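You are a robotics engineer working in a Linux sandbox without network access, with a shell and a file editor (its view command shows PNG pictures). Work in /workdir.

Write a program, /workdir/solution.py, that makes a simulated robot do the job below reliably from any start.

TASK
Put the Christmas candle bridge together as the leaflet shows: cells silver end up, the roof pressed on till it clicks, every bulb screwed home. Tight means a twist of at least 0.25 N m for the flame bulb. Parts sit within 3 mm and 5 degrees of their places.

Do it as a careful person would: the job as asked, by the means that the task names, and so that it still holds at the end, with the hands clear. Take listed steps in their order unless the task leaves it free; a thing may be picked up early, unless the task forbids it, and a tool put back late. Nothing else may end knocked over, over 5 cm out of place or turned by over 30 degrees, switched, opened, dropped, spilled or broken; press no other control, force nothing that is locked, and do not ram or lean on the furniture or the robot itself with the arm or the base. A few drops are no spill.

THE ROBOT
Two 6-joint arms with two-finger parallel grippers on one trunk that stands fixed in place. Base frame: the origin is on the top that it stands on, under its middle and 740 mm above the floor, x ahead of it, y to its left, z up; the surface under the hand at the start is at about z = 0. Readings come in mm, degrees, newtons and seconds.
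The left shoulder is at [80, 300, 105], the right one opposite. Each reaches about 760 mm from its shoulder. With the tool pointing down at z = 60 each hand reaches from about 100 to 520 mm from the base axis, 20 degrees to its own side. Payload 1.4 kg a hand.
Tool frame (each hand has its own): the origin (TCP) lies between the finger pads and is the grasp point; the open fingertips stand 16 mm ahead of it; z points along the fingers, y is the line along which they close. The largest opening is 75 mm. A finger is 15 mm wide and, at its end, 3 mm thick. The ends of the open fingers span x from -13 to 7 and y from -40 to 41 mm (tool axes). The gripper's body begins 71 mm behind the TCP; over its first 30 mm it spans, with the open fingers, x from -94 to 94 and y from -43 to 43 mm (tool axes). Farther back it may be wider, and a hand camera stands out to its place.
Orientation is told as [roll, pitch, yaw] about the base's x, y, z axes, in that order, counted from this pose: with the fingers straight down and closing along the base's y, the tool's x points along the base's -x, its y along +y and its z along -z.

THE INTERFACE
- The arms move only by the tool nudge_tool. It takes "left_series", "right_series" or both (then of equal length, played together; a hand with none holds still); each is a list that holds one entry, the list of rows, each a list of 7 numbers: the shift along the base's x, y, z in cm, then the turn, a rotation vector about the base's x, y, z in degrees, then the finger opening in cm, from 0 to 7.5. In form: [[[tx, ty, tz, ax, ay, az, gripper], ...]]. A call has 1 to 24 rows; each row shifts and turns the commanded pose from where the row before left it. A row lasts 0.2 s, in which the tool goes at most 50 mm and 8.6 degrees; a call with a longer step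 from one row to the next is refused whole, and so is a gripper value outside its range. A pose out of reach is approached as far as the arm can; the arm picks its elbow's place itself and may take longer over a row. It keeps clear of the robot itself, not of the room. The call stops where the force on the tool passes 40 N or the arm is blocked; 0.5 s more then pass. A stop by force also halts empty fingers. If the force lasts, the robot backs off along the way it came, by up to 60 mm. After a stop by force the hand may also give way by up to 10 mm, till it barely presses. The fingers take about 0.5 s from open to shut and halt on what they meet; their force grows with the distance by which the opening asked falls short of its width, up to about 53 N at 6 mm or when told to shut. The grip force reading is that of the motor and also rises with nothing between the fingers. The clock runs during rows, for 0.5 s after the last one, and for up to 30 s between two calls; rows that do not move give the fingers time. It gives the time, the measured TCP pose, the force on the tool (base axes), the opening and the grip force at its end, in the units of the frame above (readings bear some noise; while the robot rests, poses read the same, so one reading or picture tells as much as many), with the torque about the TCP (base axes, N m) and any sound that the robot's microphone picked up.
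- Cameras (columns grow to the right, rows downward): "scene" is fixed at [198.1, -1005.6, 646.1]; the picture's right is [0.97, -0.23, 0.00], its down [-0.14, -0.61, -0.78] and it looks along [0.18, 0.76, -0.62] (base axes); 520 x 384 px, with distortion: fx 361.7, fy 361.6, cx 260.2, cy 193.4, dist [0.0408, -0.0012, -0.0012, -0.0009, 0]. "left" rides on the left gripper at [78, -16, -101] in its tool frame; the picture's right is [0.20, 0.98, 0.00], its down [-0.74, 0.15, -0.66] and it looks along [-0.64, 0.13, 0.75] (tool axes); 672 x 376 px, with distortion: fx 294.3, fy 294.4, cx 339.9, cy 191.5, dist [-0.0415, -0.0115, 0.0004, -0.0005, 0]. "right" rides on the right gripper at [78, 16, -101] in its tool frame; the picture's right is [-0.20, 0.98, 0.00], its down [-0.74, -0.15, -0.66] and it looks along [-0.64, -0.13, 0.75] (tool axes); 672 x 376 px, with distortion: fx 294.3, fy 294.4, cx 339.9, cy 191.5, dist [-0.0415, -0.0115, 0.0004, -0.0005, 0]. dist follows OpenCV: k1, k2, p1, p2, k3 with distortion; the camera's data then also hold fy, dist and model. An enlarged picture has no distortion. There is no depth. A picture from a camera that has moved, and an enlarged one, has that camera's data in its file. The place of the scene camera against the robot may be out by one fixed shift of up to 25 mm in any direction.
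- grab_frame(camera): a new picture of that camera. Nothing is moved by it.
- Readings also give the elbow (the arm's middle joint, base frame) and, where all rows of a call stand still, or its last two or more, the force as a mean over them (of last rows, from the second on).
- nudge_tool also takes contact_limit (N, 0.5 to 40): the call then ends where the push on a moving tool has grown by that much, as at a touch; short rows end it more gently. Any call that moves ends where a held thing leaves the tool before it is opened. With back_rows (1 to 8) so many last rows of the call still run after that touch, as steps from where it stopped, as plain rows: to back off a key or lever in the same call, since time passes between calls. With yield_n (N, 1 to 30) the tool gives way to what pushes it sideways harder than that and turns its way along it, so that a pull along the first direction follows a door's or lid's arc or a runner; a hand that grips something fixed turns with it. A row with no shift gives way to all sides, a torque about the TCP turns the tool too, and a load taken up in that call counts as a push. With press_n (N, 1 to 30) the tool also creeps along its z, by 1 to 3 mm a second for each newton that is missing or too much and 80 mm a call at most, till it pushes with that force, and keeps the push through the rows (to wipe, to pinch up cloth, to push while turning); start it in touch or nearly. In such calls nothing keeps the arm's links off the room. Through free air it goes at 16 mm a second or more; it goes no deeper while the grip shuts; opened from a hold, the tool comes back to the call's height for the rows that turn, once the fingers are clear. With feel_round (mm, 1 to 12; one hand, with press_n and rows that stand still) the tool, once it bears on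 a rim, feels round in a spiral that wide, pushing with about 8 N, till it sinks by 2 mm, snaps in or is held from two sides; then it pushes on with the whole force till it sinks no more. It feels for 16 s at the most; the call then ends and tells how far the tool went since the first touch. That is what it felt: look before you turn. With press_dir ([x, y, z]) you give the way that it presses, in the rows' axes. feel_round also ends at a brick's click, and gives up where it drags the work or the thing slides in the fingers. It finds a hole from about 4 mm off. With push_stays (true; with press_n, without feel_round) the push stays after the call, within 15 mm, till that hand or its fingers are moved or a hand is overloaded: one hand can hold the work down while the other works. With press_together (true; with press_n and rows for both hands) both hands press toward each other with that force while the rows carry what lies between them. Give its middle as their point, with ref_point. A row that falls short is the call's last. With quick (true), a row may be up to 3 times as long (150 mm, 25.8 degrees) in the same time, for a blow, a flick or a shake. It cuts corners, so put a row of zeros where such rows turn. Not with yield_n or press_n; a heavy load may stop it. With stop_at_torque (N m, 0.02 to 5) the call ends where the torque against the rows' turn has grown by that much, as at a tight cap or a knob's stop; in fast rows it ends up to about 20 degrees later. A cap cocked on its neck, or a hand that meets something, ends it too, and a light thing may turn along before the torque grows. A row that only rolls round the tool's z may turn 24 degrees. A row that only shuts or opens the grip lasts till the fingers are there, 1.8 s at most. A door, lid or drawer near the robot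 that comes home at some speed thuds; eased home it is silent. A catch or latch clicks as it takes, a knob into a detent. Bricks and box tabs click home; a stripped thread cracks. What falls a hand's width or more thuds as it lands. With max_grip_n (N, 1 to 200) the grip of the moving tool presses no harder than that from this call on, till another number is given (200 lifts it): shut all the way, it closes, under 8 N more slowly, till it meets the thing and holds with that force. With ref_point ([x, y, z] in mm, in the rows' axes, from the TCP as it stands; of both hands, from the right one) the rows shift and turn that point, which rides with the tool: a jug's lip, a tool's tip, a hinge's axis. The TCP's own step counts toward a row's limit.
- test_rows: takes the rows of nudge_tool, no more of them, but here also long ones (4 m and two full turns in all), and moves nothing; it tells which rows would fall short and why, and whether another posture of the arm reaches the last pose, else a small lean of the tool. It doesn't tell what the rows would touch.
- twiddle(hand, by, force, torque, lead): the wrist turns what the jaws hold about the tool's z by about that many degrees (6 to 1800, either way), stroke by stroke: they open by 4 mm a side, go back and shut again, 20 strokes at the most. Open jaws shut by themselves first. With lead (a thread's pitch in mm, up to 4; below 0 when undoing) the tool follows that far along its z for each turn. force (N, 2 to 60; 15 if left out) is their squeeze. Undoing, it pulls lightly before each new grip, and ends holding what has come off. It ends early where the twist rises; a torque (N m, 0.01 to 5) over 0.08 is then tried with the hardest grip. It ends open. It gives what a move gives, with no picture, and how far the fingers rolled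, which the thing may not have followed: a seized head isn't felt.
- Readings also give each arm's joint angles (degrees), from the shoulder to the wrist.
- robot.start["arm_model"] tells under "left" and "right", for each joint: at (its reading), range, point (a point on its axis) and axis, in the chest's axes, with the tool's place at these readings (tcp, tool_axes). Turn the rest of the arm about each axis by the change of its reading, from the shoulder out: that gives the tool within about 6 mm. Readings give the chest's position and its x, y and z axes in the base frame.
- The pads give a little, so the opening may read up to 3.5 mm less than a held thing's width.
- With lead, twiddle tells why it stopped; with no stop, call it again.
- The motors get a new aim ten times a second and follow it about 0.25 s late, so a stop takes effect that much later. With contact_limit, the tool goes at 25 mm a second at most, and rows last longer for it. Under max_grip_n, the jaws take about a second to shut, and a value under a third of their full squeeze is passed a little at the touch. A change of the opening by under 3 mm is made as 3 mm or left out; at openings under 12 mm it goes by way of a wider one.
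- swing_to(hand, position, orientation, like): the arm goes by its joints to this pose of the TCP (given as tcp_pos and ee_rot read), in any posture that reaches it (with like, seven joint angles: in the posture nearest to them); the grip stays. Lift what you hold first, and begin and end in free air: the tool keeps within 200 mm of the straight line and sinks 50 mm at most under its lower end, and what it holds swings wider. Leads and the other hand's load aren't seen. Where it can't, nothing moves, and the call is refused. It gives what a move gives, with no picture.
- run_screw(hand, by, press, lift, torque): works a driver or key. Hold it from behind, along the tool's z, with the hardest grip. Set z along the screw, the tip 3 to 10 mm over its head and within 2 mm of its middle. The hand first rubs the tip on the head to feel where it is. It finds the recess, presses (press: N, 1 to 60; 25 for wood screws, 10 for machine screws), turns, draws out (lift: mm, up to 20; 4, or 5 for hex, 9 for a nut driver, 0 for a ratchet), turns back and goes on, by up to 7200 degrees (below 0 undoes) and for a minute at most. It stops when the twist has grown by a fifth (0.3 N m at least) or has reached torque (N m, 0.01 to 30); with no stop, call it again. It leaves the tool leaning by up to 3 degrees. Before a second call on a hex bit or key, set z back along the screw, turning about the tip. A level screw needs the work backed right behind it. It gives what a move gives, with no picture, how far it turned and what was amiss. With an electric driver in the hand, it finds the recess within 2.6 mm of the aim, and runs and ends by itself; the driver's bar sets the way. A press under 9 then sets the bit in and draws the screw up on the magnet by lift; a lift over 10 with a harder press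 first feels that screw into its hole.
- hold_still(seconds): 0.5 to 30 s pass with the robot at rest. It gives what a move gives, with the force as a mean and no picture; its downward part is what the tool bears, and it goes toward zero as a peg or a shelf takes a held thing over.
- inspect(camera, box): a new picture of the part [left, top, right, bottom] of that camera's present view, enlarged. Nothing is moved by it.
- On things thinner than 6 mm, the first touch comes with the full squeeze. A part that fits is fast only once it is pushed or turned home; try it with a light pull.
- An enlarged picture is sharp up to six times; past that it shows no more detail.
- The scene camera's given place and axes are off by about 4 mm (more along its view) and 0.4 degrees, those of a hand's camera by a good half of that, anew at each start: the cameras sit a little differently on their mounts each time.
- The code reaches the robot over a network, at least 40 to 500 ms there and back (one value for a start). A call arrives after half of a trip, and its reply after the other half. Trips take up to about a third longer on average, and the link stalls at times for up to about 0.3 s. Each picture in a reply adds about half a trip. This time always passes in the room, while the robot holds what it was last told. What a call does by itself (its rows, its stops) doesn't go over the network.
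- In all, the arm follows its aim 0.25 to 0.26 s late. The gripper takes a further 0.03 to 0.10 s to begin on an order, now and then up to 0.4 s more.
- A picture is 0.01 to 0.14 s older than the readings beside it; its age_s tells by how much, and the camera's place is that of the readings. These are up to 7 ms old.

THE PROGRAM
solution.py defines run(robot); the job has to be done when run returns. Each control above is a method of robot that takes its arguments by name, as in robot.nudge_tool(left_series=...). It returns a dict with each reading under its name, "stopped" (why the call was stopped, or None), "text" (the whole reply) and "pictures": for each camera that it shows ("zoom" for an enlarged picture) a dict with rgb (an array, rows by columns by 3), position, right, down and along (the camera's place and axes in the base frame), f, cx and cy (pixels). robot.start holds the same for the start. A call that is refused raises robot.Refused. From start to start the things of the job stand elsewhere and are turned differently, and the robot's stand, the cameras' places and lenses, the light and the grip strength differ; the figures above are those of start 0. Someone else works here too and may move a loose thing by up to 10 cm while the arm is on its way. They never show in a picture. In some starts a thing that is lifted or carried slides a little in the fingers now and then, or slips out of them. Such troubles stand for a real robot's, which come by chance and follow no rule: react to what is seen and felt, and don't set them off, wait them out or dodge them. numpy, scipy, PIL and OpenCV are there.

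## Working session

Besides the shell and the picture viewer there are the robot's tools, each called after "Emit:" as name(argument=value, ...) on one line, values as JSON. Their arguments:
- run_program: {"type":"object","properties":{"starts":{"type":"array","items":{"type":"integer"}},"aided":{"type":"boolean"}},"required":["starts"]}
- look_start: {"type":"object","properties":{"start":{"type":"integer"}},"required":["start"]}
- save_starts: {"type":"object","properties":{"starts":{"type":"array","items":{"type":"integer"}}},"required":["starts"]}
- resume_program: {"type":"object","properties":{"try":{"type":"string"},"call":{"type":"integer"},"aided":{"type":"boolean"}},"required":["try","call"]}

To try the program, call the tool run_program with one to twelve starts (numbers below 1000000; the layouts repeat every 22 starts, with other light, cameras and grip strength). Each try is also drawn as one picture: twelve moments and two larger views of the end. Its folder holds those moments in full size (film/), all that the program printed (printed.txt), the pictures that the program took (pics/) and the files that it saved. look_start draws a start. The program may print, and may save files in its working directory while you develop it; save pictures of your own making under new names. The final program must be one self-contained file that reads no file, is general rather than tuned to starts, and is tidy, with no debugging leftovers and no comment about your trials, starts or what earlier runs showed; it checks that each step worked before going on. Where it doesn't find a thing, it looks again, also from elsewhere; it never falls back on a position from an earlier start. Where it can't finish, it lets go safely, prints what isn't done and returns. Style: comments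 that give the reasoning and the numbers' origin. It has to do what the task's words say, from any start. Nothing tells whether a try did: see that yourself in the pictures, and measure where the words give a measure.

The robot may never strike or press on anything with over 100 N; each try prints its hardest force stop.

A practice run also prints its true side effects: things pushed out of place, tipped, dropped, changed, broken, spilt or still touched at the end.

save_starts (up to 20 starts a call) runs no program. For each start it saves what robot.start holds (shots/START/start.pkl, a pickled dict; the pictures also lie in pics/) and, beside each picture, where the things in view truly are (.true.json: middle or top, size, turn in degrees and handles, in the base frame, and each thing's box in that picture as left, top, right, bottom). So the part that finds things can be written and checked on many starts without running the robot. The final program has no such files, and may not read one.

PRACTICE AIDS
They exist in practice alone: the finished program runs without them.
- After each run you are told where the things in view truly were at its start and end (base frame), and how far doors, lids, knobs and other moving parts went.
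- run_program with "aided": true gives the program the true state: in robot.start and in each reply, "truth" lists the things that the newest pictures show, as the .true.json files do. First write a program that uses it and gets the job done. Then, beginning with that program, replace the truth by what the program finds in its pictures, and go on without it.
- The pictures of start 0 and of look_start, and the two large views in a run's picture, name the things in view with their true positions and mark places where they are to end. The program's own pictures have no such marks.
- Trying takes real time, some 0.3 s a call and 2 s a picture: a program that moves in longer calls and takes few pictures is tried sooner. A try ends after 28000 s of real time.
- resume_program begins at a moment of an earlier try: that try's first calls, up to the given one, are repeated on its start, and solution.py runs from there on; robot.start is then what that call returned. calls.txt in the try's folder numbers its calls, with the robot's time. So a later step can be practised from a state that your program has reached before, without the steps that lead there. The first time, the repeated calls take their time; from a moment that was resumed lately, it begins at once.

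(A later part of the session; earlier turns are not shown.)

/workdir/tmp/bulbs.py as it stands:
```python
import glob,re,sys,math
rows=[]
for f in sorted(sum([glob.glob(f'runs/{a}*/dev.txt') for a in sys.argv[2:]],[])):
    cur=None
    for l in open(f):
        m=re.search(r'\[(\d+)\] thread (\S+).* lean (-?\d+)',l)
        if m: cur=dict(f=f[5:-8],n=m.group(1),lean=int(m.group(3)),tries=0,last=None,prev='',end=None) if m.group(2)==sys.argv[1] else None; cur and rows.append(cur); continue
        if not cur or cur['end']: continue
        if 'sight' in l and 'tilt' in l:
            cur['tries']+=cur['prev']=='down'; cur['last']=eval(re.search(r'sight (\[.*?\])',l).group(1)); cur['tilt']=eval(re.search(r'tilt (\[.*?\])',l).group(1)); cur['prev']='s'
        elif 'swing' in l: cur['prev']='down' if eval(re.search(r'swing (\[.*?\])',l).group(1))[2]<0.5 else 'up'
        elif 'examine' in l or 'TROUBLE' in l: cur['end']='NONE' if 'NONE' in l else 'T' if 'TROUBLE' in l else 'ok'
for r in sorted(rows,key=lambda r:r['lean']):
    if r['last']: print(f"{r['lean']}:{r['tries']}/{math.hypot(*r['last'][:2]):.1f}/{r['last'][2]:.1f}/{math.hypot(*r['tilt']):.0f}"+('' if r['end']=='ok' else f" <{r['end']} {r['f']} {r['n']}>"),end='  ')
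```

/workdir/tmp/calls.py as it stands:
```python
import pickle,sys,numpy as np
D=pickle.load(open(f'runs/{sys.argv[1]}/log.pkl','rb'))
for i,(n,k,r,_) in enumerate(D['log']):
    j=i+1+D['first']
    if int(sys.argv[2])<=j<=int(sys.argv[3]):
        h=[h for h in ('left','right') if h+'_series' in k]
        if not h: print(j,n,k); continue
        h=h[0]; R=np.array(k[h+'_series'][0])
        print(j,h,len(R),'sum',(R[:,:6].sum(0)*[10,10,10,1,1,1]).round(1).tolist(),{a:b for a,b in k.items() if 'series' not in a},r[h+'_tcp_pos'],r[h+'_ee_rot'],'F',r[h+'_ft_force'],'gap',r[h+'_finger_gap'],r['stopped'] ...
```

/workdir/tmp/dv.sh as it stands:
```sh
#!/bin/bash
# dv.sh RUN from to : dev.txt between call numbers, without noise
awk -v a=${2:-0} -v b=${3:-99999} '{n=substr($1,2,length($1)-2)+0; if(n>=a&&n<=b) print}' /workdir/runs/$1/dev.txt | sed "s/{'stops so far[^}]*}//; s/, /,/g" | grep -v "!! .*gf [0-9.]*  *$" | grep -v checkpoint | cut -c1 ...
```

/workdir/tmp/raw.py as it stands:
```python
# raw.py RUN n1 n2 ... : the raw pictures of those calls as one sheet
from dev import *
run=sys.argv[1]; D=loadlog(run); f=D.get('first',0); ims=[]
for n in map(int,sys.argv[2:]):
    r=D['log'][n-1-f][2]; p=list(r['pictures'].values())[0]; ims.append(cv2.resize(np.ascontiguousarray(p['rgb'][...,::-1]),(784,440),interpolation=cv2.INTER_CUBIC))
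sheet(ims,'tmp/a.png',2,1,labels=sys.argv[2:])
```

```bash
cd /workdir && W=140 tmp/dv.sh 034_start90 200 224 | cut -c1-110 | grep -v sight; W=140 tmp/dv.sh 034_start90 334 400 | cut -c1-110 | grep -E "==|take|thread|examine|press|swing.*,-[0-9.]+\] tilt" | head -30; python3 tmp/bulbs.py dish 031 033 034;  cd runs/034_start90; python3 ../../tools.py ../../tmp/a.png 2 1.2 d0236_sight.jpg d0259_sight.jpg d0295_sight.jpg d0317_sight.jpg
```

```text
[204]   taken [0.9,-0.0,-1.7,0.8,-0.9,-0.3] 356/373 F[-0.2,-1.3,-2.9] M[0.0,-0.02,0.02] gap 41.2 gf 16.0  
[204] thread dish 5 lean 19
[213]   swing [-1.5,-1.1,-1.2] tilt [1.8,-0.7] F[-0.5,0.7,3.6] M[0.04,-0.05,0.02] gap 41.2 gf 16.3  
[214]   swing [-1.6,-1.1,-1.5] tilt [1.8,-0.7] F[0.7,0.4,6.9] M[0.05,-0.04,0.03] gap 41.2 gf 15.8  
[216]   swing [-0.9,-1.7,3.1] tilt [1.3,-0.6] F[2.6,-0.9,-0.6] M[-0.02,-0.01,0.04] gap 41.2 gf 16.0  
[339]   press 3 (7,) 5.3  F[0.7,-0.5,2.2] M[-0.02,0.05,-0.06] gap 41.2 gf 16.5  
[344] == dish 5
[344] take dish left [261.0,243.0,-0.0] tilt 0 lean 20 w 41.8
[354]   taken [1.0,0.3,-0.6,-1.5,-1.4,0.7] 354/376 F[0.1,0.0,-1.7] M[0.0,-0.06,-0.02] gap 40.5 gf 16.1  
[354] thread dish 5 lean 19
[360]   swing [-0.6,-0.9,-2.8] tilt [2.1,-0.7] F[-3.7,1.4,-1.8] M[0.02,-0.02,0.0] gap 40.5 gf 16.5  
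[361]   swing [-0.0,-1.1,-4.9] tilt [2.5,-0.8] F[-4.2,0.9,-2.6] M[0.01,-0.01,0.04] gap 40.5 gf 16.6  
[363]   press 8 (24,) 64.0 [-1.4,-1.7,-68.8] tilt [2.7,-0.7] F[-3.5,2.7,4.7] M[0.0,-0.12,0.02] gap 40.1 gf 17.
[367]   examine dish 5 189/205 218/223 [-0.4,-0.5,0.4] [0.1,-0.0] bridge [-1.4,3.9,0.8]
[367] == dish 2
[367] take dish right [227.0,-9.0,-1.0] tilt 0 lean 25 w 41.8
[380]   taken [0.4,-0.3,-0.7,1.2,-1.3,-0.4] 332/337 F[-0.3,-0.3,-1.6] M[0.03,-0.02,0.0] gap 39.6 gf 16.5  
[380] thread dish 2 lean 24
9:1/0.3/-67.1/1  9:1/0.5/-66.3/0  9:1/0.5/-66.7/0  10:4/1.0/-67.0/1  10:1/0.2/-67.0/2  10:4/0.5/-65.8/2  10:3/0.9/-65.9/1  10:3/0.7/-67.1/0  12:2/3.0/-11.0/0  12:1/0.8/-66.0/0  12:4/0.8/-66.4/2  13:1/1.2/-66.5/1  13:3/0.6/-66.2/0  14:1/1.0/-66.5/3  14:3/1.2/3.7/22 <T 031_start45 154>  14:4/1.2/-66.5/0  14:1/0.5/-66.8/0  14:1/0.4/-66.2/0  14:1/0.5/-66.2/1  14:2/0.6/-63.1/9  14:2/0.7/-66.3/2  14:7/0.6/-66.0/1  15:2/0.3/-65.9/1  15:4/1.0/-66.1/1  15:1/0.5/-66.9/1  15:1/1.0/-66.1/0  15:1/0.6/-66.2/0  15:1/0.4/-66.1/1  15:1/1.2/-66.6/0  18:6/0.9/-66.3/2  18:1/0.6/-66.3/0  19:7/0.7/-67.0/1  19:1/0.9/-66.7/3  19:1/1.5/-67.1/1  19:1/1.1/-67.0/2  19:1/0.4/-66.5/0  19:3/1.2/-66.5/1  19:9/4.7/2.3/0 <T 034_start90 204>  19:1/2.4/-67.1/1  20:2/0.4/-66.7/1  20:1/1.6/-67.2/0  20:3/0.8/-66.2/1  20:2/0.7/-66.9/1  20:9/4.7/3.6/2 <T 033_start68 232>  20:2/0.4/-52.4/17  20:2/0.8/-66.5/1  20:1/1.0/-66.3/2  23:2/0.6/-66.0/1  24:2/0.6/-66.7/1  24:1/0.8/-65.6/3  24:1/0.2/-66.4/2  24:1/0.5/-65.5/3  24:2/0.4/-66.1/0  24:5/0.4/-66.9/1  24:2/0.4/-66.6/0  24:2/3.0/-66.3/1  24:4/0.5/-67.4/1  24:2/0.9/-65.8/2  24:2/0.6/-65.8/1  25:2/0.9/-66.7/0  25:2/0.6/-66.3/2  25:2/1.0/-67.0/1  25:2/1.1/-66.0/1  25:2/1.1/-66.4/1  29:1/0.7/-66.0/0  29:8/1.3/2.0/1 <T 031_start56 254>  30:1/2.3/-67.0/1  30:8/1.2/-65.3/1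 <NONE 033_start69 291>  30:1/0.5/-66.5/2  34:1/1.3/-65.5/1  34:1/2.2/-66.4/1  35:3/1.4/-65.2/2  35:3/2.4/-66.7/1  37:3/1.1/-66.0/0  39:2/0.7/-65.8/1  40:0/1.0/10.4/0 <T 033_start73 324>  40:1/2.6/-66.4/0  40:1/1.1/-66.2/0  40:6/0.6/5.1/3 <T 034_start74 340>  44:1/0.5/-66.0/2  48:1/2.3/-65.5/2 <NONE 031_start56 491>  
```

View /workdir/tmp/a.png

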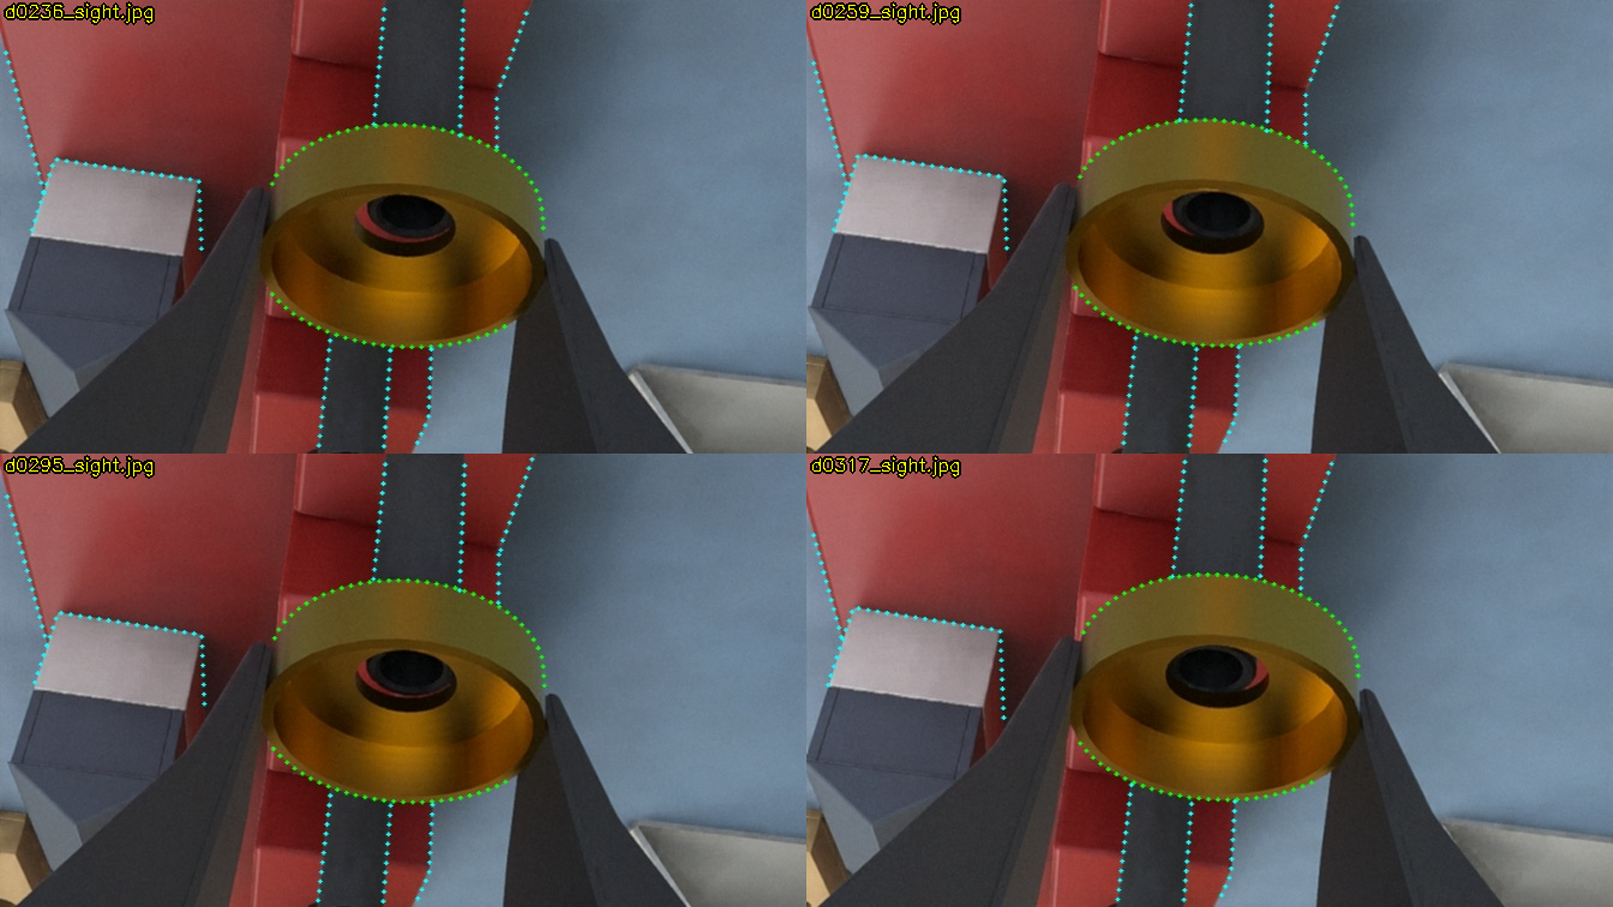

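```bash
cd /workdir && W=130 tmp/dv.sh 034_start74 300 345 | cut -c1-120; W=130 tmp/dv.sh 034_start71 372 410 | cut -c1-120; sed -i 's/(784,440)/(525,295)/; s/,2,1,labels/,3,1,labels/' tmp/raw.py; ./py tmp/calls.py 034_start74 305 316 | cut -c1-150
```

```text
[300]   sight [0.3,-0.3,-5.2] tilt [2.0,-1.2] 289/306 171/182 
[301]   press 8 (24,) 63.0 [-2.2,1.7,-68.0] tilt [1.8,-1.0] F[-3.7,3.5,3.7] M[-0.02,-0.1,0.03] gap 40.6 gf 16.2  
[302]   sight [-0.5,0.1,-66.5] tilt [1.5,-0.9] 97/114 269/309 
[305]   examine dish 4 173/188 330/414 [-0.4,0.0,-0.2] [0.2,0.1] bridge [-1.4,1.4,0.1]
[305] == dish 3
[305] choose dish 3 1 cost 2.1 
[305] take dish left [296.0,436.0,-0.0] tilt 0 lean 40 w 41.8
[315] TROUBLE the dish does not sit in the fingers as it should ['attempt','fetch','take']
[316] lay [260.0,361.0,19.0]
[321]   press 3 (7,) 7.9  F[-2.1,-1.5,10.1] M[-0.02,0.02,0.02] gap 41.2 gf 15.8  
[324] search (array([297.70746742,429.41311455, 54.60455471]),) {'least': 1,'most': 6}
[330] searched cell:0 roof:0 dish:1 sleeve:5 bulb:5 bulb strip:1 peg strip:1 cell block:1
[330] == dish 3
[330] choose dish 3 1 cost 3.1 
[330] take dish left [259.0,369.0,-0.0] tilt 0 lean 40 w 41.8
[340]   taken [-0.3,-0.1,1.4,0.8,-0.2,-1.0] 84/106 F[0.8,-0.3,-0.5] M[-0.02,0.01,0.0] gap 41.2 gf 16.3  
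[340] thread dish 3 lean 40
[344]   sight [1.0,-0.0,6.8] tilt [-0.1,0.4] 88/97 209/241 
[372]   examine dish 4 159/165 363/425 [-0.1,-0.0,0.3] [0.0,-0.0] bridge [-1.0,-0.5,-0.6]
[372] == dish 3
[372] choose dish 3 1 cost 2.9 
[372] take dish right [574.0,27.0,-0.0] tilt 0 lean 40 w 41.8
[376]   astray [3.9,-2.6,1.7,-0.1,0.3,0.0] F[1.1,0.8,1.2] M[-0.03,0.05,-0.06] gap 53.8 gf 0.1  
[386] TROUBLE the dish does not sit in the fingers as it should ['attempt','fetch','take']
[387]   astray [0.3,0.0,6.0,0.1,0.0,0.1] F[-2.6,-2.4,-0.7] M[0.0,0.0,0.02] gap 39.6 gf 16.8  
[387] lay [497.0,-151.0,19.0]
[392]   press 3 (7,) 6.0  F[1.8,-1.8,7.8] M[-0.12,-0.1,-0.03] gap 39.6 gf 17.3  
[395] search (array([571.77124439, 20.90400912, 57.03531547]),) {'least': 1,'most': 6}
[397] searched cell:0 roof:0 dish:1 sleeve:5 bulb:5 bulb strip:1 peg strip:1 cell block:1
[397] == dish 3
[397] choose dish 3 1 cost 2.2 
[397] take dish right [496.0,-144.0,0.0] tilt 0 lean 15 w 41.8
[406]   taken [-0.2,-0.1,-1.1,0.5,-0.4,-0.5] 381/382 F[-3.1,-0.8,-1.4] M[-0.02,-0.03,0.02] gap 40.9 gf 16.0  
[406] thread dish 3 lean 15
[409]   sight [-1.8,1.8,10.0] tilt [0.7,-0.1] 376/383 240/282 
305 inspect {'camera': 'left', 'box': [193, 8, 507, 184]}
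306 left 24 sum [-57.5, 423.8, -14.1, 23.3, -8.2, 147.2] {} [348.8, 405.9, 101.1] [3.1, -32.5, 65.0] F [2.9, 0.4, -0.4] gap 53.8 
307 left 7 sum [-56.9, 20.7, -51.3, 5.0, -0.5, 22.7] {} [291.9, 426.5, 48.3] [3.5, -37.9, 88.1] F [1.2, -0.3, 1.0] gap 53.8 
308 grab_frame {'camera': 'left'}
309 inspect {'camera': 'left', 'box': [217, 7, 486, 158]}
310 left 5 sum [-1.7, -2.4, -31.7, -1.6, 0.1, -0.0] {} [291.2, 426.4, 19.4] [3.6, -37.4, 88.4] F [-0.5, -0.5, 1.2] gap 53.8 
311 inspect {'camera': 'left', 'box': [203, 62, 482, 217]}
312 left 5 sum [-1.8, -0.4, -6.6, -0.4, 1.6, 0.0] {'yield_n': 30} [288.8, 425.9, 12.7] [5.4, -37.0, 87.3] F [-3.6, -2.1, 2.6] gap 53.5 
313 left 3 sum [0.0, 0.0, 0.0, 0.0, 0.0, 0.0] {'max_grip_n': 20} [289.7, 425.8, 12.5] [5.1, -37.0, 87.5] F [-0.9, -1.3, 2.7] gap 41.2 
314 left 5 sum [0.6, -0.3, 37.8, 0.0, -0.0, 0.1] {} [292.0, 426.1, 48.0] [4.5, -37.1, 88.0] F [-1.0, 0.2, -1.6] gap 41.2 
315 inspect {'camera': 'left', 'box': [198, 76, 478, 233]}
316 left 5 sum [1.8, -0.1, 35.4, 0.1, -0.5, 0.1] {} [293.6, 425.5, 83.8] [4.1, -37.2, 88.3] F [-0.4, 1.0, -0.5] gap 41.2 
```

```bash
cd /workdir && wc -l src/* && cat src/k_fit.py
```

```text
   180 src/a_base.py
   377 src/b_track.py
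   119 src/c_things.py
   143 src/d_belief.py
   152 src/e_room.py
   208 src/f_move.py
   272 src/g_scene.py
   243 src/h_crew.py
   229 src/i_plan.py
   174 src/j_hand.py
   248 src/k_fit.py
   139 src/l_job.py
    11 src/z_run.txt
  2495 total


# ---------------------------------------------------------------- fitting a part to the bridge

class Fitter(Handler):
    """Parts have 0.7 mm of play and a move scatters by half of that, so each is lined up by sight and set down softly."""
    HOVER = 3.5
    TIGHT = 0.4  # N m: the 0.25 asked for, and what the reading may be off by

    def __init__(self, robot):
        super().__init__(robot)
        self.parts = {}  # for each goal, the thing that has been left on or in its seat

    def offset(self, hand, goal):
        """The held part's pose in the axes of its place."""
        return inv(self.bridge.T @ goal.place) @ self.where(hand.load)

    def engaged(self, hand, goal):
        """Whether the held part is some way onto or into its seat."""
        x, y, z = self.offset(hand, goal)[:3, 3]
        return math.hypot(x, y) < 5 and z < goal.depth - 2.8

    def jolt(self):
        """The bridge stands loose, so a touch may have moved it a little."""
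        self.belief.loosen(self.bridge, spread((0.7, 0.7, 0), (0, 0, 0.2)))

    def view(self, hand, X, size):
        """An enlarged picture round the points X, fitted to the bridge, so that the arm's errors drop out of what it shows."""
        for again in (False, True):
            pic = self.enlarged(hand, X, size)
            H, S = self.belief.seen_from(hand, self.bridge)
            fit = self.fit(pic, self.bridge, S)
            if fit.hits >= 10 and fit.share >= 0.55:
                self.belief.absorb(H, S, gap(self.bridge.T, fit.T), fit.info)
                pic.T = hand.eye()
                break
            if fit.total < 60:  # too little of it shows to tell
                break
            if not again:
                self.belief.loosen(self.bridge, spread((4, 4, 0), (0, 0, 1)))
                if self.bridge not in self.look(hand):
                    raise Trouble("the bridge is not where it was")
        return pic

    def sight(self, hand, goal):
        """Measure the held part and its seat in one picture. True if the part was found."""
        thing = hand.load
        self.check_load(hand)
        X = [apply(self.bridge.T @ goal.place, goal.depth * EZ), apply(self.where(thing), thing.kind.centre)]
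        return self.watch(hand, self.view(hand, X, thing.kind.radius + 2))

    def approach(self, hand, goal):
        """Bring the part over its seat; if it has slid in the fingers on the way, the hand takes another posture."""
        thing = hand.load
        for _ in range(3):
            grip = thing.grip
            cost, tools = self.fitting(hand, thing.hold, goal, inv(grip)[None])
            if not cost.min() < 40:
                break
            self.go(hand, hand.solve(shifted(tools[0, cost[0].argmin()], goal.rise * EZ)))
            self.check_load(hand)
            bridge = self.bridge.T
            self.look(hand)
            if not self.sight(hand, goal):
                break
            slid, pushed = gap(grip, thing.grip), gap(bridge, self.bridge.T)
            if norm(slid[:3]) < 3 and norm(slid[3:]) < 4 * DEG and norm(pushed[:3]) < 8:
                return
        raise Trouble(f"the {thing.kind.name} cannot be fitted as it is held")

    def line_up(self, hand, goal, bias):
        """Bring the part just above its seat: upright, and so that the shoulder's turn lands it within half a millimetre.

        It is taken to be `bias` away from where it looks to be. Returns its pose."""
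        for k in range(9):
            T = shifted(self.where(hand.load), bias)
            mouth = self.bridge.T @ goal.place @ pose(goal.depth * EZ)
            period = math.pi if goal.kind is ROOF else 1e-6
            mouth = mouth @ pose(R=rot(EZ * period * round(yaw_of(inv(mouth) @ T) / period)))
            height = T[2, 3] - mouth[2, 3]
            landing, hover = gap(hand.swing(T, -height)[1], mouth), hand.swing(mouth, self.HOVER)[1]
            upright = norm(landing[3:]) < (1.8 + 0.3 * k) * DEG
            if k == 8 or upright and norm(landing[:2]) < 0.45 + 0.05 * k and 0.5 < height < 2 * self.HOVER:
                return T
            if not upright or norm(gap(T, hover)[:3]) > 10:
                self.straight(hand, hand.swing(mouth, self.SHORT + 1)[1] @ inv(T) @ hand.tool())
            else:
                hand.shift(T[:3, 3], gap(T, hover)[:3])
            self.sight(hand, goal)

    def lower(self, hand, goal, T):
        """Swing the part down from its pose T until it is 4 mm past the seat's mouth, or the hand feels it stand on something.

        Returns how far down it was told to go, and whether it stands."""
        free, told = max(hand.reading("ft_force")[2], 0), 0.0
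        for drop in (T[2, 3] - apply(self.bridge.T @ goal.place, goal.depth * EZ)[2] + 2.5, 2.5, 2.5):
            hand.turn_joints(hand.swing(T, -drop)[0])
            told, stands = told + drop, hand.reading("ft_force")[2] > free + 4
            if stands or self.offset(hand, goal)[2, 3] < goal.depth - 4:
                break
        self.jolt()
        if stands or goal.kind not in (CELL, SLEEVE):  # these two sit firmly in the fingers; the others may have tipped unfelt
            self.sight(hand, goal)
        return told, stands

    def push(self, hand, goal, force):
        left = self.offset(hand, goal)[2, 3]
        hand.press(force, int(np.clip(3.5 * left / force + 4, 4, 24)))
        self.jolt()
        self.sight(hand, goal)

    def thread(self, hand, goal):
        """Bring the held part to its seat, and onto or into it. If it lands on the rim, it is tried again a little to one side."""
        thing = hand.load
        self.approach(hand, goal)
        # A picture tells least about how far away a part is, so the tries differ mostly in that. Once it has stood on the rim,
        # its true height is known, and with it how far it is off along the line of sight. Blur makes wide parts look farther.
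        errors = [-0.5 * (goal.kind in (DISH, SLEEVE))]
        for away, aside in ((0, 0), (0, 0), (0, 0), (0.8, 0), (-0.8, 0), (0, 0.6), (0, -0.6), (1.6, 0), (-1.6, 0)):
            ray = self.where(thing)[:3, 3] - hand.eye()[:3, 3]
            ahead, slope = unit(ray * (1, 1, 0)), -ray[2] / norm(ray[:2])
            bias = (np.median(errors[-3:]) + away) * ahead + aside * cross(EZ, ahead)
            told, stands = self.lower(hand, goal, self.line_up(hand, goal, bias))
            if self.engaged(hand, goal) and goal.depth < 10:
                return
            if self.engaged(hand, goal):
                self.push(hand, goal, 8)
                x, y, z = self.offset(hand, goal)[:3, 3]
                if math.hypot(x, y) > 10:
                    raise Trouble(f"the {thing.kind.name} has gone down beside its place")
                if z < goal.depth - 7:
                    return
                self.lift(hand, 14)
            else:
                T = self.offset(hand, goal)
                if stands and slope > 0.4 and goal.kind in (CELL, DISH, SLEEVE):
                    height = T[2, 3] + 7.5 * angle(T[:3, 2], EZ) + 0.3 - goal.depth  # of the edge that it stands on
                    errors.append(np.clip(height / slope, -3, 3))
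                hand.turn_joints(hand.swing(self.where(thing), told + 2)[0])  # friction takes 2 mm at the turn
            self.sight(hand, goal)
        raise Trouble(f"the {thing.kind.name} does not go in")

    def push_home(self, hand, goal):
        """Push ever harder, up to what the firmest push fit takes, until the part is down or, for the roof, has clicked."""
        hardest = 0
        for force in (8, 14) + (20, 25, 30) * (goal.kind in (CELL, ROOF)):
            if "snap" in hand.heard if goal.kind is ROOF else self.offset(hand, goal)[2, 3] < 1.8:
                break
            if force > 10:
                hand.set_opening(0, 2.2 * force)
            self.push(hand, goal, force)
            hardest = force
        if hardest > 10:
            hand.press(2)  # or the hand would sink as it opens

    def examine(self, hand, goal, heights):
        """Look for a part on or in the seat, near these heights over its place. Returns its pose in the place's axes, or None."""
        kind, seat = goal.kind, self.bridge.T @ goal.place
        pic = self.view(hand, apply(seat, kind.centre + np.outer([min(heights), max(heights)], EZ)), kind.radius + 14)
        things, self.things = self.things, [t for t in self.things if t is not self.parts[goal]]
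        found, best = None, 0.55
        for height in heights:
            trial = Thing(kind, self.bridge.T @ goal.place @ pose(height * EZ))
            fit = self.fit(pic, trial, spread((0.7, 0.7, 2.5), (3, 3, 1)), pieces=kind.on_bridge)
            T = inv(self.bridge.T @ goal.place) @ fit.T
            plain = fit.hits >= 40 and fit.share > 0.8 and kind is not SLEEVE  # a bare post has much the outline of a sleeve
            if fit.share > best and norm(T[:2, 3]) < 2.5 and (plain or fit.hits >= 20 and self.colours(pic, trial, fit.T)[0] > 0.5):
                found, best = T, fit.share + 0.1
        self.things = things
        return found

    def let_go(self, hand, goal):
        """Leave the part at its seat, and see how it sits there: in its place, a bulb ready to be turned, or still loose.

        Before it is given up as gone, it is sought all along the seat and from other sides."""
        thing, height = hand.load, np.clip(self.offset(hand, goal)[2, 3], 0, goal.depth)
        self.parts[goal], thing.place, thing.holder, hand.load = thing, shifted(goal.place, height * EZ), None, None
        heights, found = [height] if goal.kind is BULB or height < 3 else [0, height], None
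        hand.set_opening(min(thing.hold.width + 8, 75))
        self.lift(hand)
        for k in range(4):
            with contextlib.suppress(Trouble):
                if k > 1:
                    self.look_at(hand, apply(self.where(thing), goal.kind.centre))
                found = self.examine(hand, goal, np.arange(0, goal.depth + 3, 4.5) if k else heights)
            if found is not None:
                break
        if found is None:
            self.forget(self.parts.pop(goal))
        elif found[2, 3] < (6.5 if goal.kind is BULB else 2.6) and angle(found[:3, 2], EZ) < (10 if goal.kind is BULB else 5) * DEG:
            thing.place = shifted(goal.place, found[2, 3] * EZ * (goal.kind is BULB))
        else:
            self.set_free(thing, self.bridge.T @ goal.place @ found, 1.5, 2)

    def seated(self, goal):
        return goal in self.parts and self.parts[goal].place is not None

    def screw(self, goal):
        """Turn a bulb that stands in its socket until it is tight.

        The torque is limited by the grip: the pads slip on the glass at about 0.017 N m for each newton."""
        bulb, rise = self.parts[goal], 22.0
        hand, row, column, stroke = self.strokes(bulb, rise)

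        def around(turn=0.0):
            T = self.where(bulb)
            return turned(SCREWING.tools(T)[row, column], -EZ * turn, T[:3, 3])

        def gauge():
            self.jolt()
            found = self.examine(hand, goal, [(inv(goal.place) @ bulb.place)[2, 3]])
            if found is not None:
                bulb.place = shifted(goal.place, found[2, 3] * EZ)
            return (inv(goal.place) @ bulb.place)[2, 3]

        self.use(hand)
        hand.opening = 42
        self.go(hand, hand.solve(shifted(around(), rise * EZ)))
        self.look(hand)
        height = gauge()
        self.straight(hand, around())
        force, running, turned_by = SCREWING.force, [0.05], 0.0
        while turned_by < 5 * 2 * math.pi:
            parts = 1 if height > 1.5 else math.ceil(stroke / (50 * DEG))  # near home it is felt more often
            hand.settle(around(), 1.4)
            hand.set_opening(0, force)
            if not self.holds(hand, SCREWING):
                raise Trouble("the fingers did not close on the bulb")
            axis, torques = apply(hand.tool() @ inv(SCREWING.grips[row]), 0 * EZ), []
            hand.lean_on(6)  # this makes the thread take, and holds the loose bridge down against the twist
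            # The joints' friction is in the reading too; the free turns tell how much of it.
            while len(torques) < parts and sum(t > 0.15 for t in torques) < 2 and max(torques, default=0) <= self.TIGHT:
                torques.append(hand.twist(axis, -stroke / parts) - np.median(running))
            running += [t + np.median(running) for t in torques if t < 0.15]
            turn = stroke * len(torques) / parts
            turned_by += turn
            hand.lean_on(-6)
            hand.set_opening(SCREWING.width + 10)
            height = gauge()
            if max(torques) > self.TIGHT:
                if height > 1.8:
                    raise Trouble("the bulb jams before it is home")
                hand.set_opening(42, rows=1)
                self.lift(hand)
                return
            force += 9 * (sum(t > 0.15 for t in torques) > 1)
            self.straight(hand, *(around(turn * s) for s in np.linspace(1, 0, 16)[1:]))
        raise Trouble("the bulb does not come tight")
```

```bash
cd /workdir && cat src/i_plan.py
```

```text
# ---------------------------------------------------------------- choosing how to take a part, and where to bring it

class Hold:
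    """The ways to take a kind of part across one width, as poses of the tool in the part's axes.

    Each row brings a point of the pads to the part's axis, `height` above its foot; each column is that row on the part
    turned so that it looks the same. `liked` is the lean against the axis at which the hand's camera sees both the
    part's foot and where it goes; a hold without one only serves to move the part on the table."""

    def __init__(self, width, height, rows, force, liked=None, turns=36, cost=0.0):
        self.width, self.point, self.force, self.liked, self.cost = width, height * EZ, force, liked, cost
        self.grips = np.array([pose(self.point, R) @ pose(-np.array(pad, float)) for R, pad in rows])
        self.turns = pose(R=rot(np.outer(np.arange(turns) * 2 * math.pi / turns, EZ)))

    def tools(self, T, grips=None):
        """The tool's poses for the part at T, or at each of a stack of poses."""
        return T[..., None, None, :, :] @ self.turns @ (self.grips if grips is None else grips)[:, None]

    def awkwardness(self, grips):
        if self.liked is None:
            return np.full(len(grips), np.inf)
        over = np.arctan2(-grips[:, 2, 0], -grips[:, 2, 2]) / DEG - self.liked
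        return np.minimum((over / 25) ** 2, 5) + np.clip((over - 20) / 3, 0, 10)  # leaning more, it loses sight of the bridge


def from_above(pad, side=0.0):
    return [(tool_axes(side * DEG, lean * DEG), pad) for lean in np.arange(-30, 51, 5.0)]


def round_about(radius):
    """Rows at all leans, each as deep as lets the fingertip's corners stay 3.2 mm above the table that the part lies on."""
    rows = []
    for lean in np.arange(-140, 141, 5.0):
        lying_lean = abs(abs(lean) - 90) * DEG * (abs(lean) >= 40)
        beyond = (radius - 3.2 - 6 * math.sin(lying_lean)) / math.cos(lying_lean)
        rows.append((tool_axes(0.0, lean * DEG), (0.5, 0, 16 - max(beyond, 3))))
    return rows


END_TO_END = [(rot(EX * side * math.pi / 2) @ rot(EZ * askew * DEG), (x, 0, 12)) for side in (-1, 1)
              for x, askew in ((-3.5, 0), (0, 0), (4, 0), (0, -8), (0, 8))]
# A bulb that lies against something leaves a gap beside its tip; the hand may come off centre, to fit a finger in there.
BY_THE_TIP = [(R, (x, y, z)) for R, (x, _, z) in round_about(10.3) if abs(R[2, 2]) < 0.75 for y in (-3.5, 0, 3.5)]
HOLDS = {CELL: [Hold(14, 43, round_about(7), 25, 15), Hold(50, 25, END_TO_END, 10, turns=72, cost=3)],
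         ROOF: [Hold(42.4, 16, from_above((0, 0, 8), 90), 30, 0, turns=2), Hold(68.4, 19, from_above((0, 0, 8)), 30, 15, turns=2, cost=3)],
         DISH: [Hold(41.8, 9, from_above((1, 0, 12.5)), 20, 20)],
         SLEEVE: [Hold(21.6, 45, round_about(10.8), 25, 35), Hold(21.6, 58, from_above((0.5, 0, 13)), 25, 30, cost=2),
                  Hold(61.5, 31, END_TO_END, 10, turns=72, cost=3)],
         BULB: [Hold(20.6, 24, round_about(10.3), 20, 50), Hold(54, 27, END_TO_END, 8, turns=72, cost=3),
                Hold(15, 43, BY_THE_TIP, 10, cost=3)]}
SCREWING = Hold(20.6, 24, [(tool_axes(0.0, lean * DEG), (0.5, 0, 9)) for lean in np.arange(0, 46, 5.0)], 34)
RISE = 35.0  # the hand comes straight down from this high, and leaves so


class Goal:
    """A part's place in the bridge's axes; `depth` is how far it slides onto or into its seat."""

    def __init__(self, name, kind, at, depth):
        self.name, self.kind, self.place, self.depth = name, kind, pose(at), depth
        self.rise = max(depth + 10, RISE)


# In the leaflet's order; the low posts come before the high ones, so that the hand never reaches past a taller candle.
GOALS = ([Goal(f"cell {k + 1}", CELL, hole - 33.8 * EZ, 33.8) for k, hole in enumerate(CELL_HOLES)]
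         + [Goal("the roof", ROOF, COTTAGE + (LIP - 5.8) * EZ, 5.8)]
         + [Goal(f"{kind.name} {k + 1}", kind, STEPS[k] + z * EZ, depth)
            for kind, z, depth in ((DISH, 0, POST), (SLEEVE, 3, POST - 3), (BULB, POST - 9, 9)) for k in (0, 4, 1, 3, 2)])


class Planner(Crew):
    """Weighs holds and ways by one cost: 0 is easy, about 10 is barely possible."""
    DETOUR = 3.0  # what it costs to put a part down and take it again

    def __init__(self, robot):
        super().__init__(robot)
        self.mishaps = []  # the tool's poses at which taking a part has failed
        self.dead_ends = 0  # how often no way was found to a part for the present goal

    def margin(self):
        """The least room round the hand. Where there is no other way it may brush a thing: its model is on the large side."""
        return 0.8 - 0.9 * self.dead_ends

    def effort(self, hand, tools, rise, opening, room=None):
        """The cost of bringing the tool straight down to each of these poses, from joints near their ends and from tight spots."""
        cost = np.full(tools.shape[:-2], np.inf)
        slant = np.abs(tools[..., 2, 1])
        which = np.nonzero((slant < 0.36) & (tools[..., 2, 2] < 0.3))
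        Q = hand.solve(shifted(tools[which], np.linspace(0, rise, 3)[:, None, None] * EZ))
        leeway = hand.leeway(Q).min(0) / DEG
        ok = leeway > 2.5
        which, Q = tuple(i[ok] for i in which), Q[:, ok]
        cost[which] = (np.maximum(14 - leeway[ok], 0) / 6) ** 2 + (slant[which] / 0.12) ** 2
        if ok.any():
            checked = Q if room else Q[:1]
            clear = (room or Room(hand, [])).clearances(checked.reshape(-1, 6), hand_balls(hand.sign, opening))
            clear = clear.reshape(len(checked), ok.sum(), -1).min(0)
            tight = np.maximum(np.r_[np.full(clear.shape[1] - 1, 9.0), 3.0] - clear, 0)
            cost[which] += np.where(clear.min(1) > self.margin(), ((tight / 4.5) ** 2).sum(1), np.inf)
        return cost

    def fitting(self, hand, hold, goal, grips=None):
        """The cost of fitting the part with each hold, and the tool's poses at the end of it."""
        grips = hold.grips if grips is None else grips
        tools = hold.tools(self.bridge.T @ goal.place, grips)
        return self.effort(hand, tools, goal.rise, hold.width + 8, self.room(hand)) + hold.awkwardness(grips)[:, None], tools

    def poses_of(self, thing, hold, skew=0.0):
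        """The poses that a loose part may be taken to have, with its x axis down if it lies.

        With a skew, they are turned on the table: closing fingers turn a light part until it lies along them."""
        T, kind = thing.T, thing.kind
        if kind is not ROOF and T[2, 2] < 0.995:
            T = T @ pose(R=rot(EZ * math.atan2(-T[2, 1], -T[2, 0])))
        T = shifted(T, -min(lowest(kind, T), 0) * EZ)
        poses = [T]
        if kind is SLEEVE and T[2, 2] < 0.5:
            poses.append(turned(T, T[:3, 0] * math.pi, apply(T, kind.centre)))
        if skew:
            poses = [turned(T, EZ * skew * side, apply(T, hold.point)) for T in poses for side in (-1, 1)
                     if hold.liked is not None and (kind is ROOF or T[2, 2] < 0.5)]
        return np.array(poses).reshape(-1, 4, 4)

    def blockers(self, thing):
        """The loose parts that lie on this one or lean over it."""
        balls = thing.kind.balls_at(thing.T)
        X = balls[:, :3] + np.array([10, 20, 35])[:, None, None] * EZ
        middle = apply(thing.T, thing.kind.centre)
        return [t for kind in PARTS for t in self.loose(kind) if t is not thing and apply(t.T, kind.centre)[2] > middle[2] + 3
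                and Obstacles([(t.T @ T, half, r) for T, half, r in kind.prisms]).distances(X, balls[:, 3]).min() < -2.5]

    def free_poses(self, kind, rests, count=90):
        """Ways for a part to lie on bare table in one of these rests, 45 mm from everything else."""
        X = self.grid[np.min([np.linalg.norm(self.grid - hand.foot, axis=1) for hand in self.hands], 0) < 480]
        X = X[(np.abs(apply(inv(self.site), X)[:, :2] - TABLE.mean(0)) < np.ptp(TABLE, axis=0) / 2 - 70).all(1)]
        free = self.room(self.hands[0]).distances(X[:, None], np.zeros(1), 90).min(1)
        X, free = X[free > 45], free[free > 45]
        # Where both arms reach, a part can change hands; such spots are few, so they are drawn more often.
        odds = (free / 90) ** 2 * (1 + 12 * (np.max([np.linalg.norm(X - hand.foot, axis=1) for hand in self.hands], 0) < 520))
        poses = []
        for x, y, _ in self.rng.choice(X, count, p=odds / odds.sum()):
            rest = rests[self.rng.integers(len(rests))]
            poses.append(on_table(x, y, self.rng.uniform(0, 2 * math.pi)) @ shifted(rest, -apply(rest, kind.centre) * (1, 1, 0)))
        return np.array(poses)

    def way_stations(self, goal, keep=10):
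        """Free poses on the table from which the goal can be served at once, and what that costs."""
        poses = self.free_poses(goal.kind, [rest for rest, _ in goal.kind.rests])
        fittings = [(hand, hold, self.fitting(hand, hold, goal)[0].min(1) + hold.cost) for hand in self.hands for hold in HOLDS[goal.kind]]

        def onward(poses, checked):
            costs = [np.full(len(poses), np.inf)]
            for hand, hold, fitting in fittings:
                rows = fitting < fitting.min() + 4
                if rows.any():
                    tools = hold.tools(poses, hold.grips[rows])[:, :, ::1 + 2 * (goal.kind is DISH)]
                    effort = self.effort(hand, tools, RISE, hold.width + 12, self.room(hand) if checked else None)
                    costs.append((effort.min(2) + fitting[rows]).min(1))
            return np.min(costs, 0)

        rough = onward(poses, False)
        poses = poses[rough < min(rough.min() + 3, 30)][:3 * keep]
        return poses, onward(poses, True)

    def laying(self, hand, hold, stations, grips):
        """The cost of going on by way of each station with each hold, and the tool's poses there."""
        poses, onward = stations
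        tools = hold.tools(poses, grips)
        effort = self.effort(hand, shifted(tools, 2.5 * EZ), RISE, hold.width + 10, self.room(hand))  # it may drop the last bit
        return effort + onward[:, None, None] + self.DETOUR, tools

    def takings(self, things, afterwards, skew=0.0):
        """The best way to take one of the things: (cost, hand, thing, hold, the part's pose and the tool's in the thing's axes).

        afterwards(hand, hold, rows) gives the cost of going on with each of these rows of the hold."""
        best = (np.inf,)
        for hand in self.hands:
            for hold in HOLDS[things[0].kind]:
                found = []
                for thing in things:
                    poses = self.poses_of(thing, hold, skew)
                    tools = hold.tools(poses)
                    opening = min(hold.width + 12 + 25 * skew, 75)
                    found.append((thing, poses, tools, self.effort(hand, tools, RISE, opening, self.room(hand, [thing]))))
                rows = np.any([np.isfinite(effort).any((0, 2)) for *_, effort in found], 0)
                later = np.full(len(rows), np.inf)
                if rows.any():
                    later[rows] = afterwards(hand, hold, rows)
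                for thing, poses, tools, effort in found:
                    cost = effort + later[:, None] + hold.cost + (skew / (12 * DEG)) ** 2 + 0.3 * (hand in self.parked)
                    cost += thing.failures
                    for T in self.mishaps:  # so that what failed is tried another way, some 25 degrees or 15 mm off
                        cost += 3 * np.exp(-(((tools - T)[..., :3, :] / (0.6, 0.6, 0.6, 15)) ** 2).sum((-1, -2)))
                    if cost.size and cost.min() < best[0]:
                        k = np.unravel_index(cost.argmin(), cost.shape)
                        best = (cost[k], hand, thing, hold, inv(thing.T) @ poses[k[0]], inv(thing.T) @ tools[k])
        return best

    def choose(self, things, goal, at_once=True):
        """The best way to take one of the things for this goal, at once or by way of the table; and the stations weighed."""
        best, stations = (np.inf,), None
        if at_once:
            best = self.takings(things, lambda hand, hold, rows: self.fitting(hand, hold, goal, hold.grips[rows])[0].min(1))
        for skew in np.radians([0, 12, 22, 32]):
            if best[0] < self.DETOUR + 2 + (skew / (12 * DEG)) ** 2:
                break
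            stations = stations or self.way_stations(goal)
            other = self.takings(things, lambda hand, hold, rows: self.laying(hand, hold, stations, hold.grips[rows])[0]
                                 .min((0, 2), initial=np.inf), skew)
            best = min(best, other, key=lambda plan: plan[0])
        return best, stations

    def strokes(self, bulb, rise):
        """How to turn a bulb that stands in its socket: the hand, the row of SCREWING, its first column and the stroke's angle.

        Over the higher posts the fingers cannot point straight down, so the leaning hand goes round the bulb."""
        best = (np.inf,)
        for hand in self.hands:
            effort = worst = self.effort(hand, SCREWING.tools(self.where(bulb)), rise, SCREWING.width + 10, self.room(hand, [bulb]))
            for count in range(1, 16):
                worst = np.maximum(worst, np.roll(effort, count, 1))
                cost = 0.5 * worst + 40 / count + 0.3 * np.arange(len(effort))[:, None] + (hand in self.parked)
                cost += bulb.failures * self.rng.random(cost.shape)
                if cost.min() < best[0]:
                    best = (cost.min(), hand, *np.unravel_index(cost.argmin(), cost.shape), count * 10 * DEG)
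        if len(best) == 1:
            raise Trouble("neither hand can turn the bulb")
        return best[1:]
```

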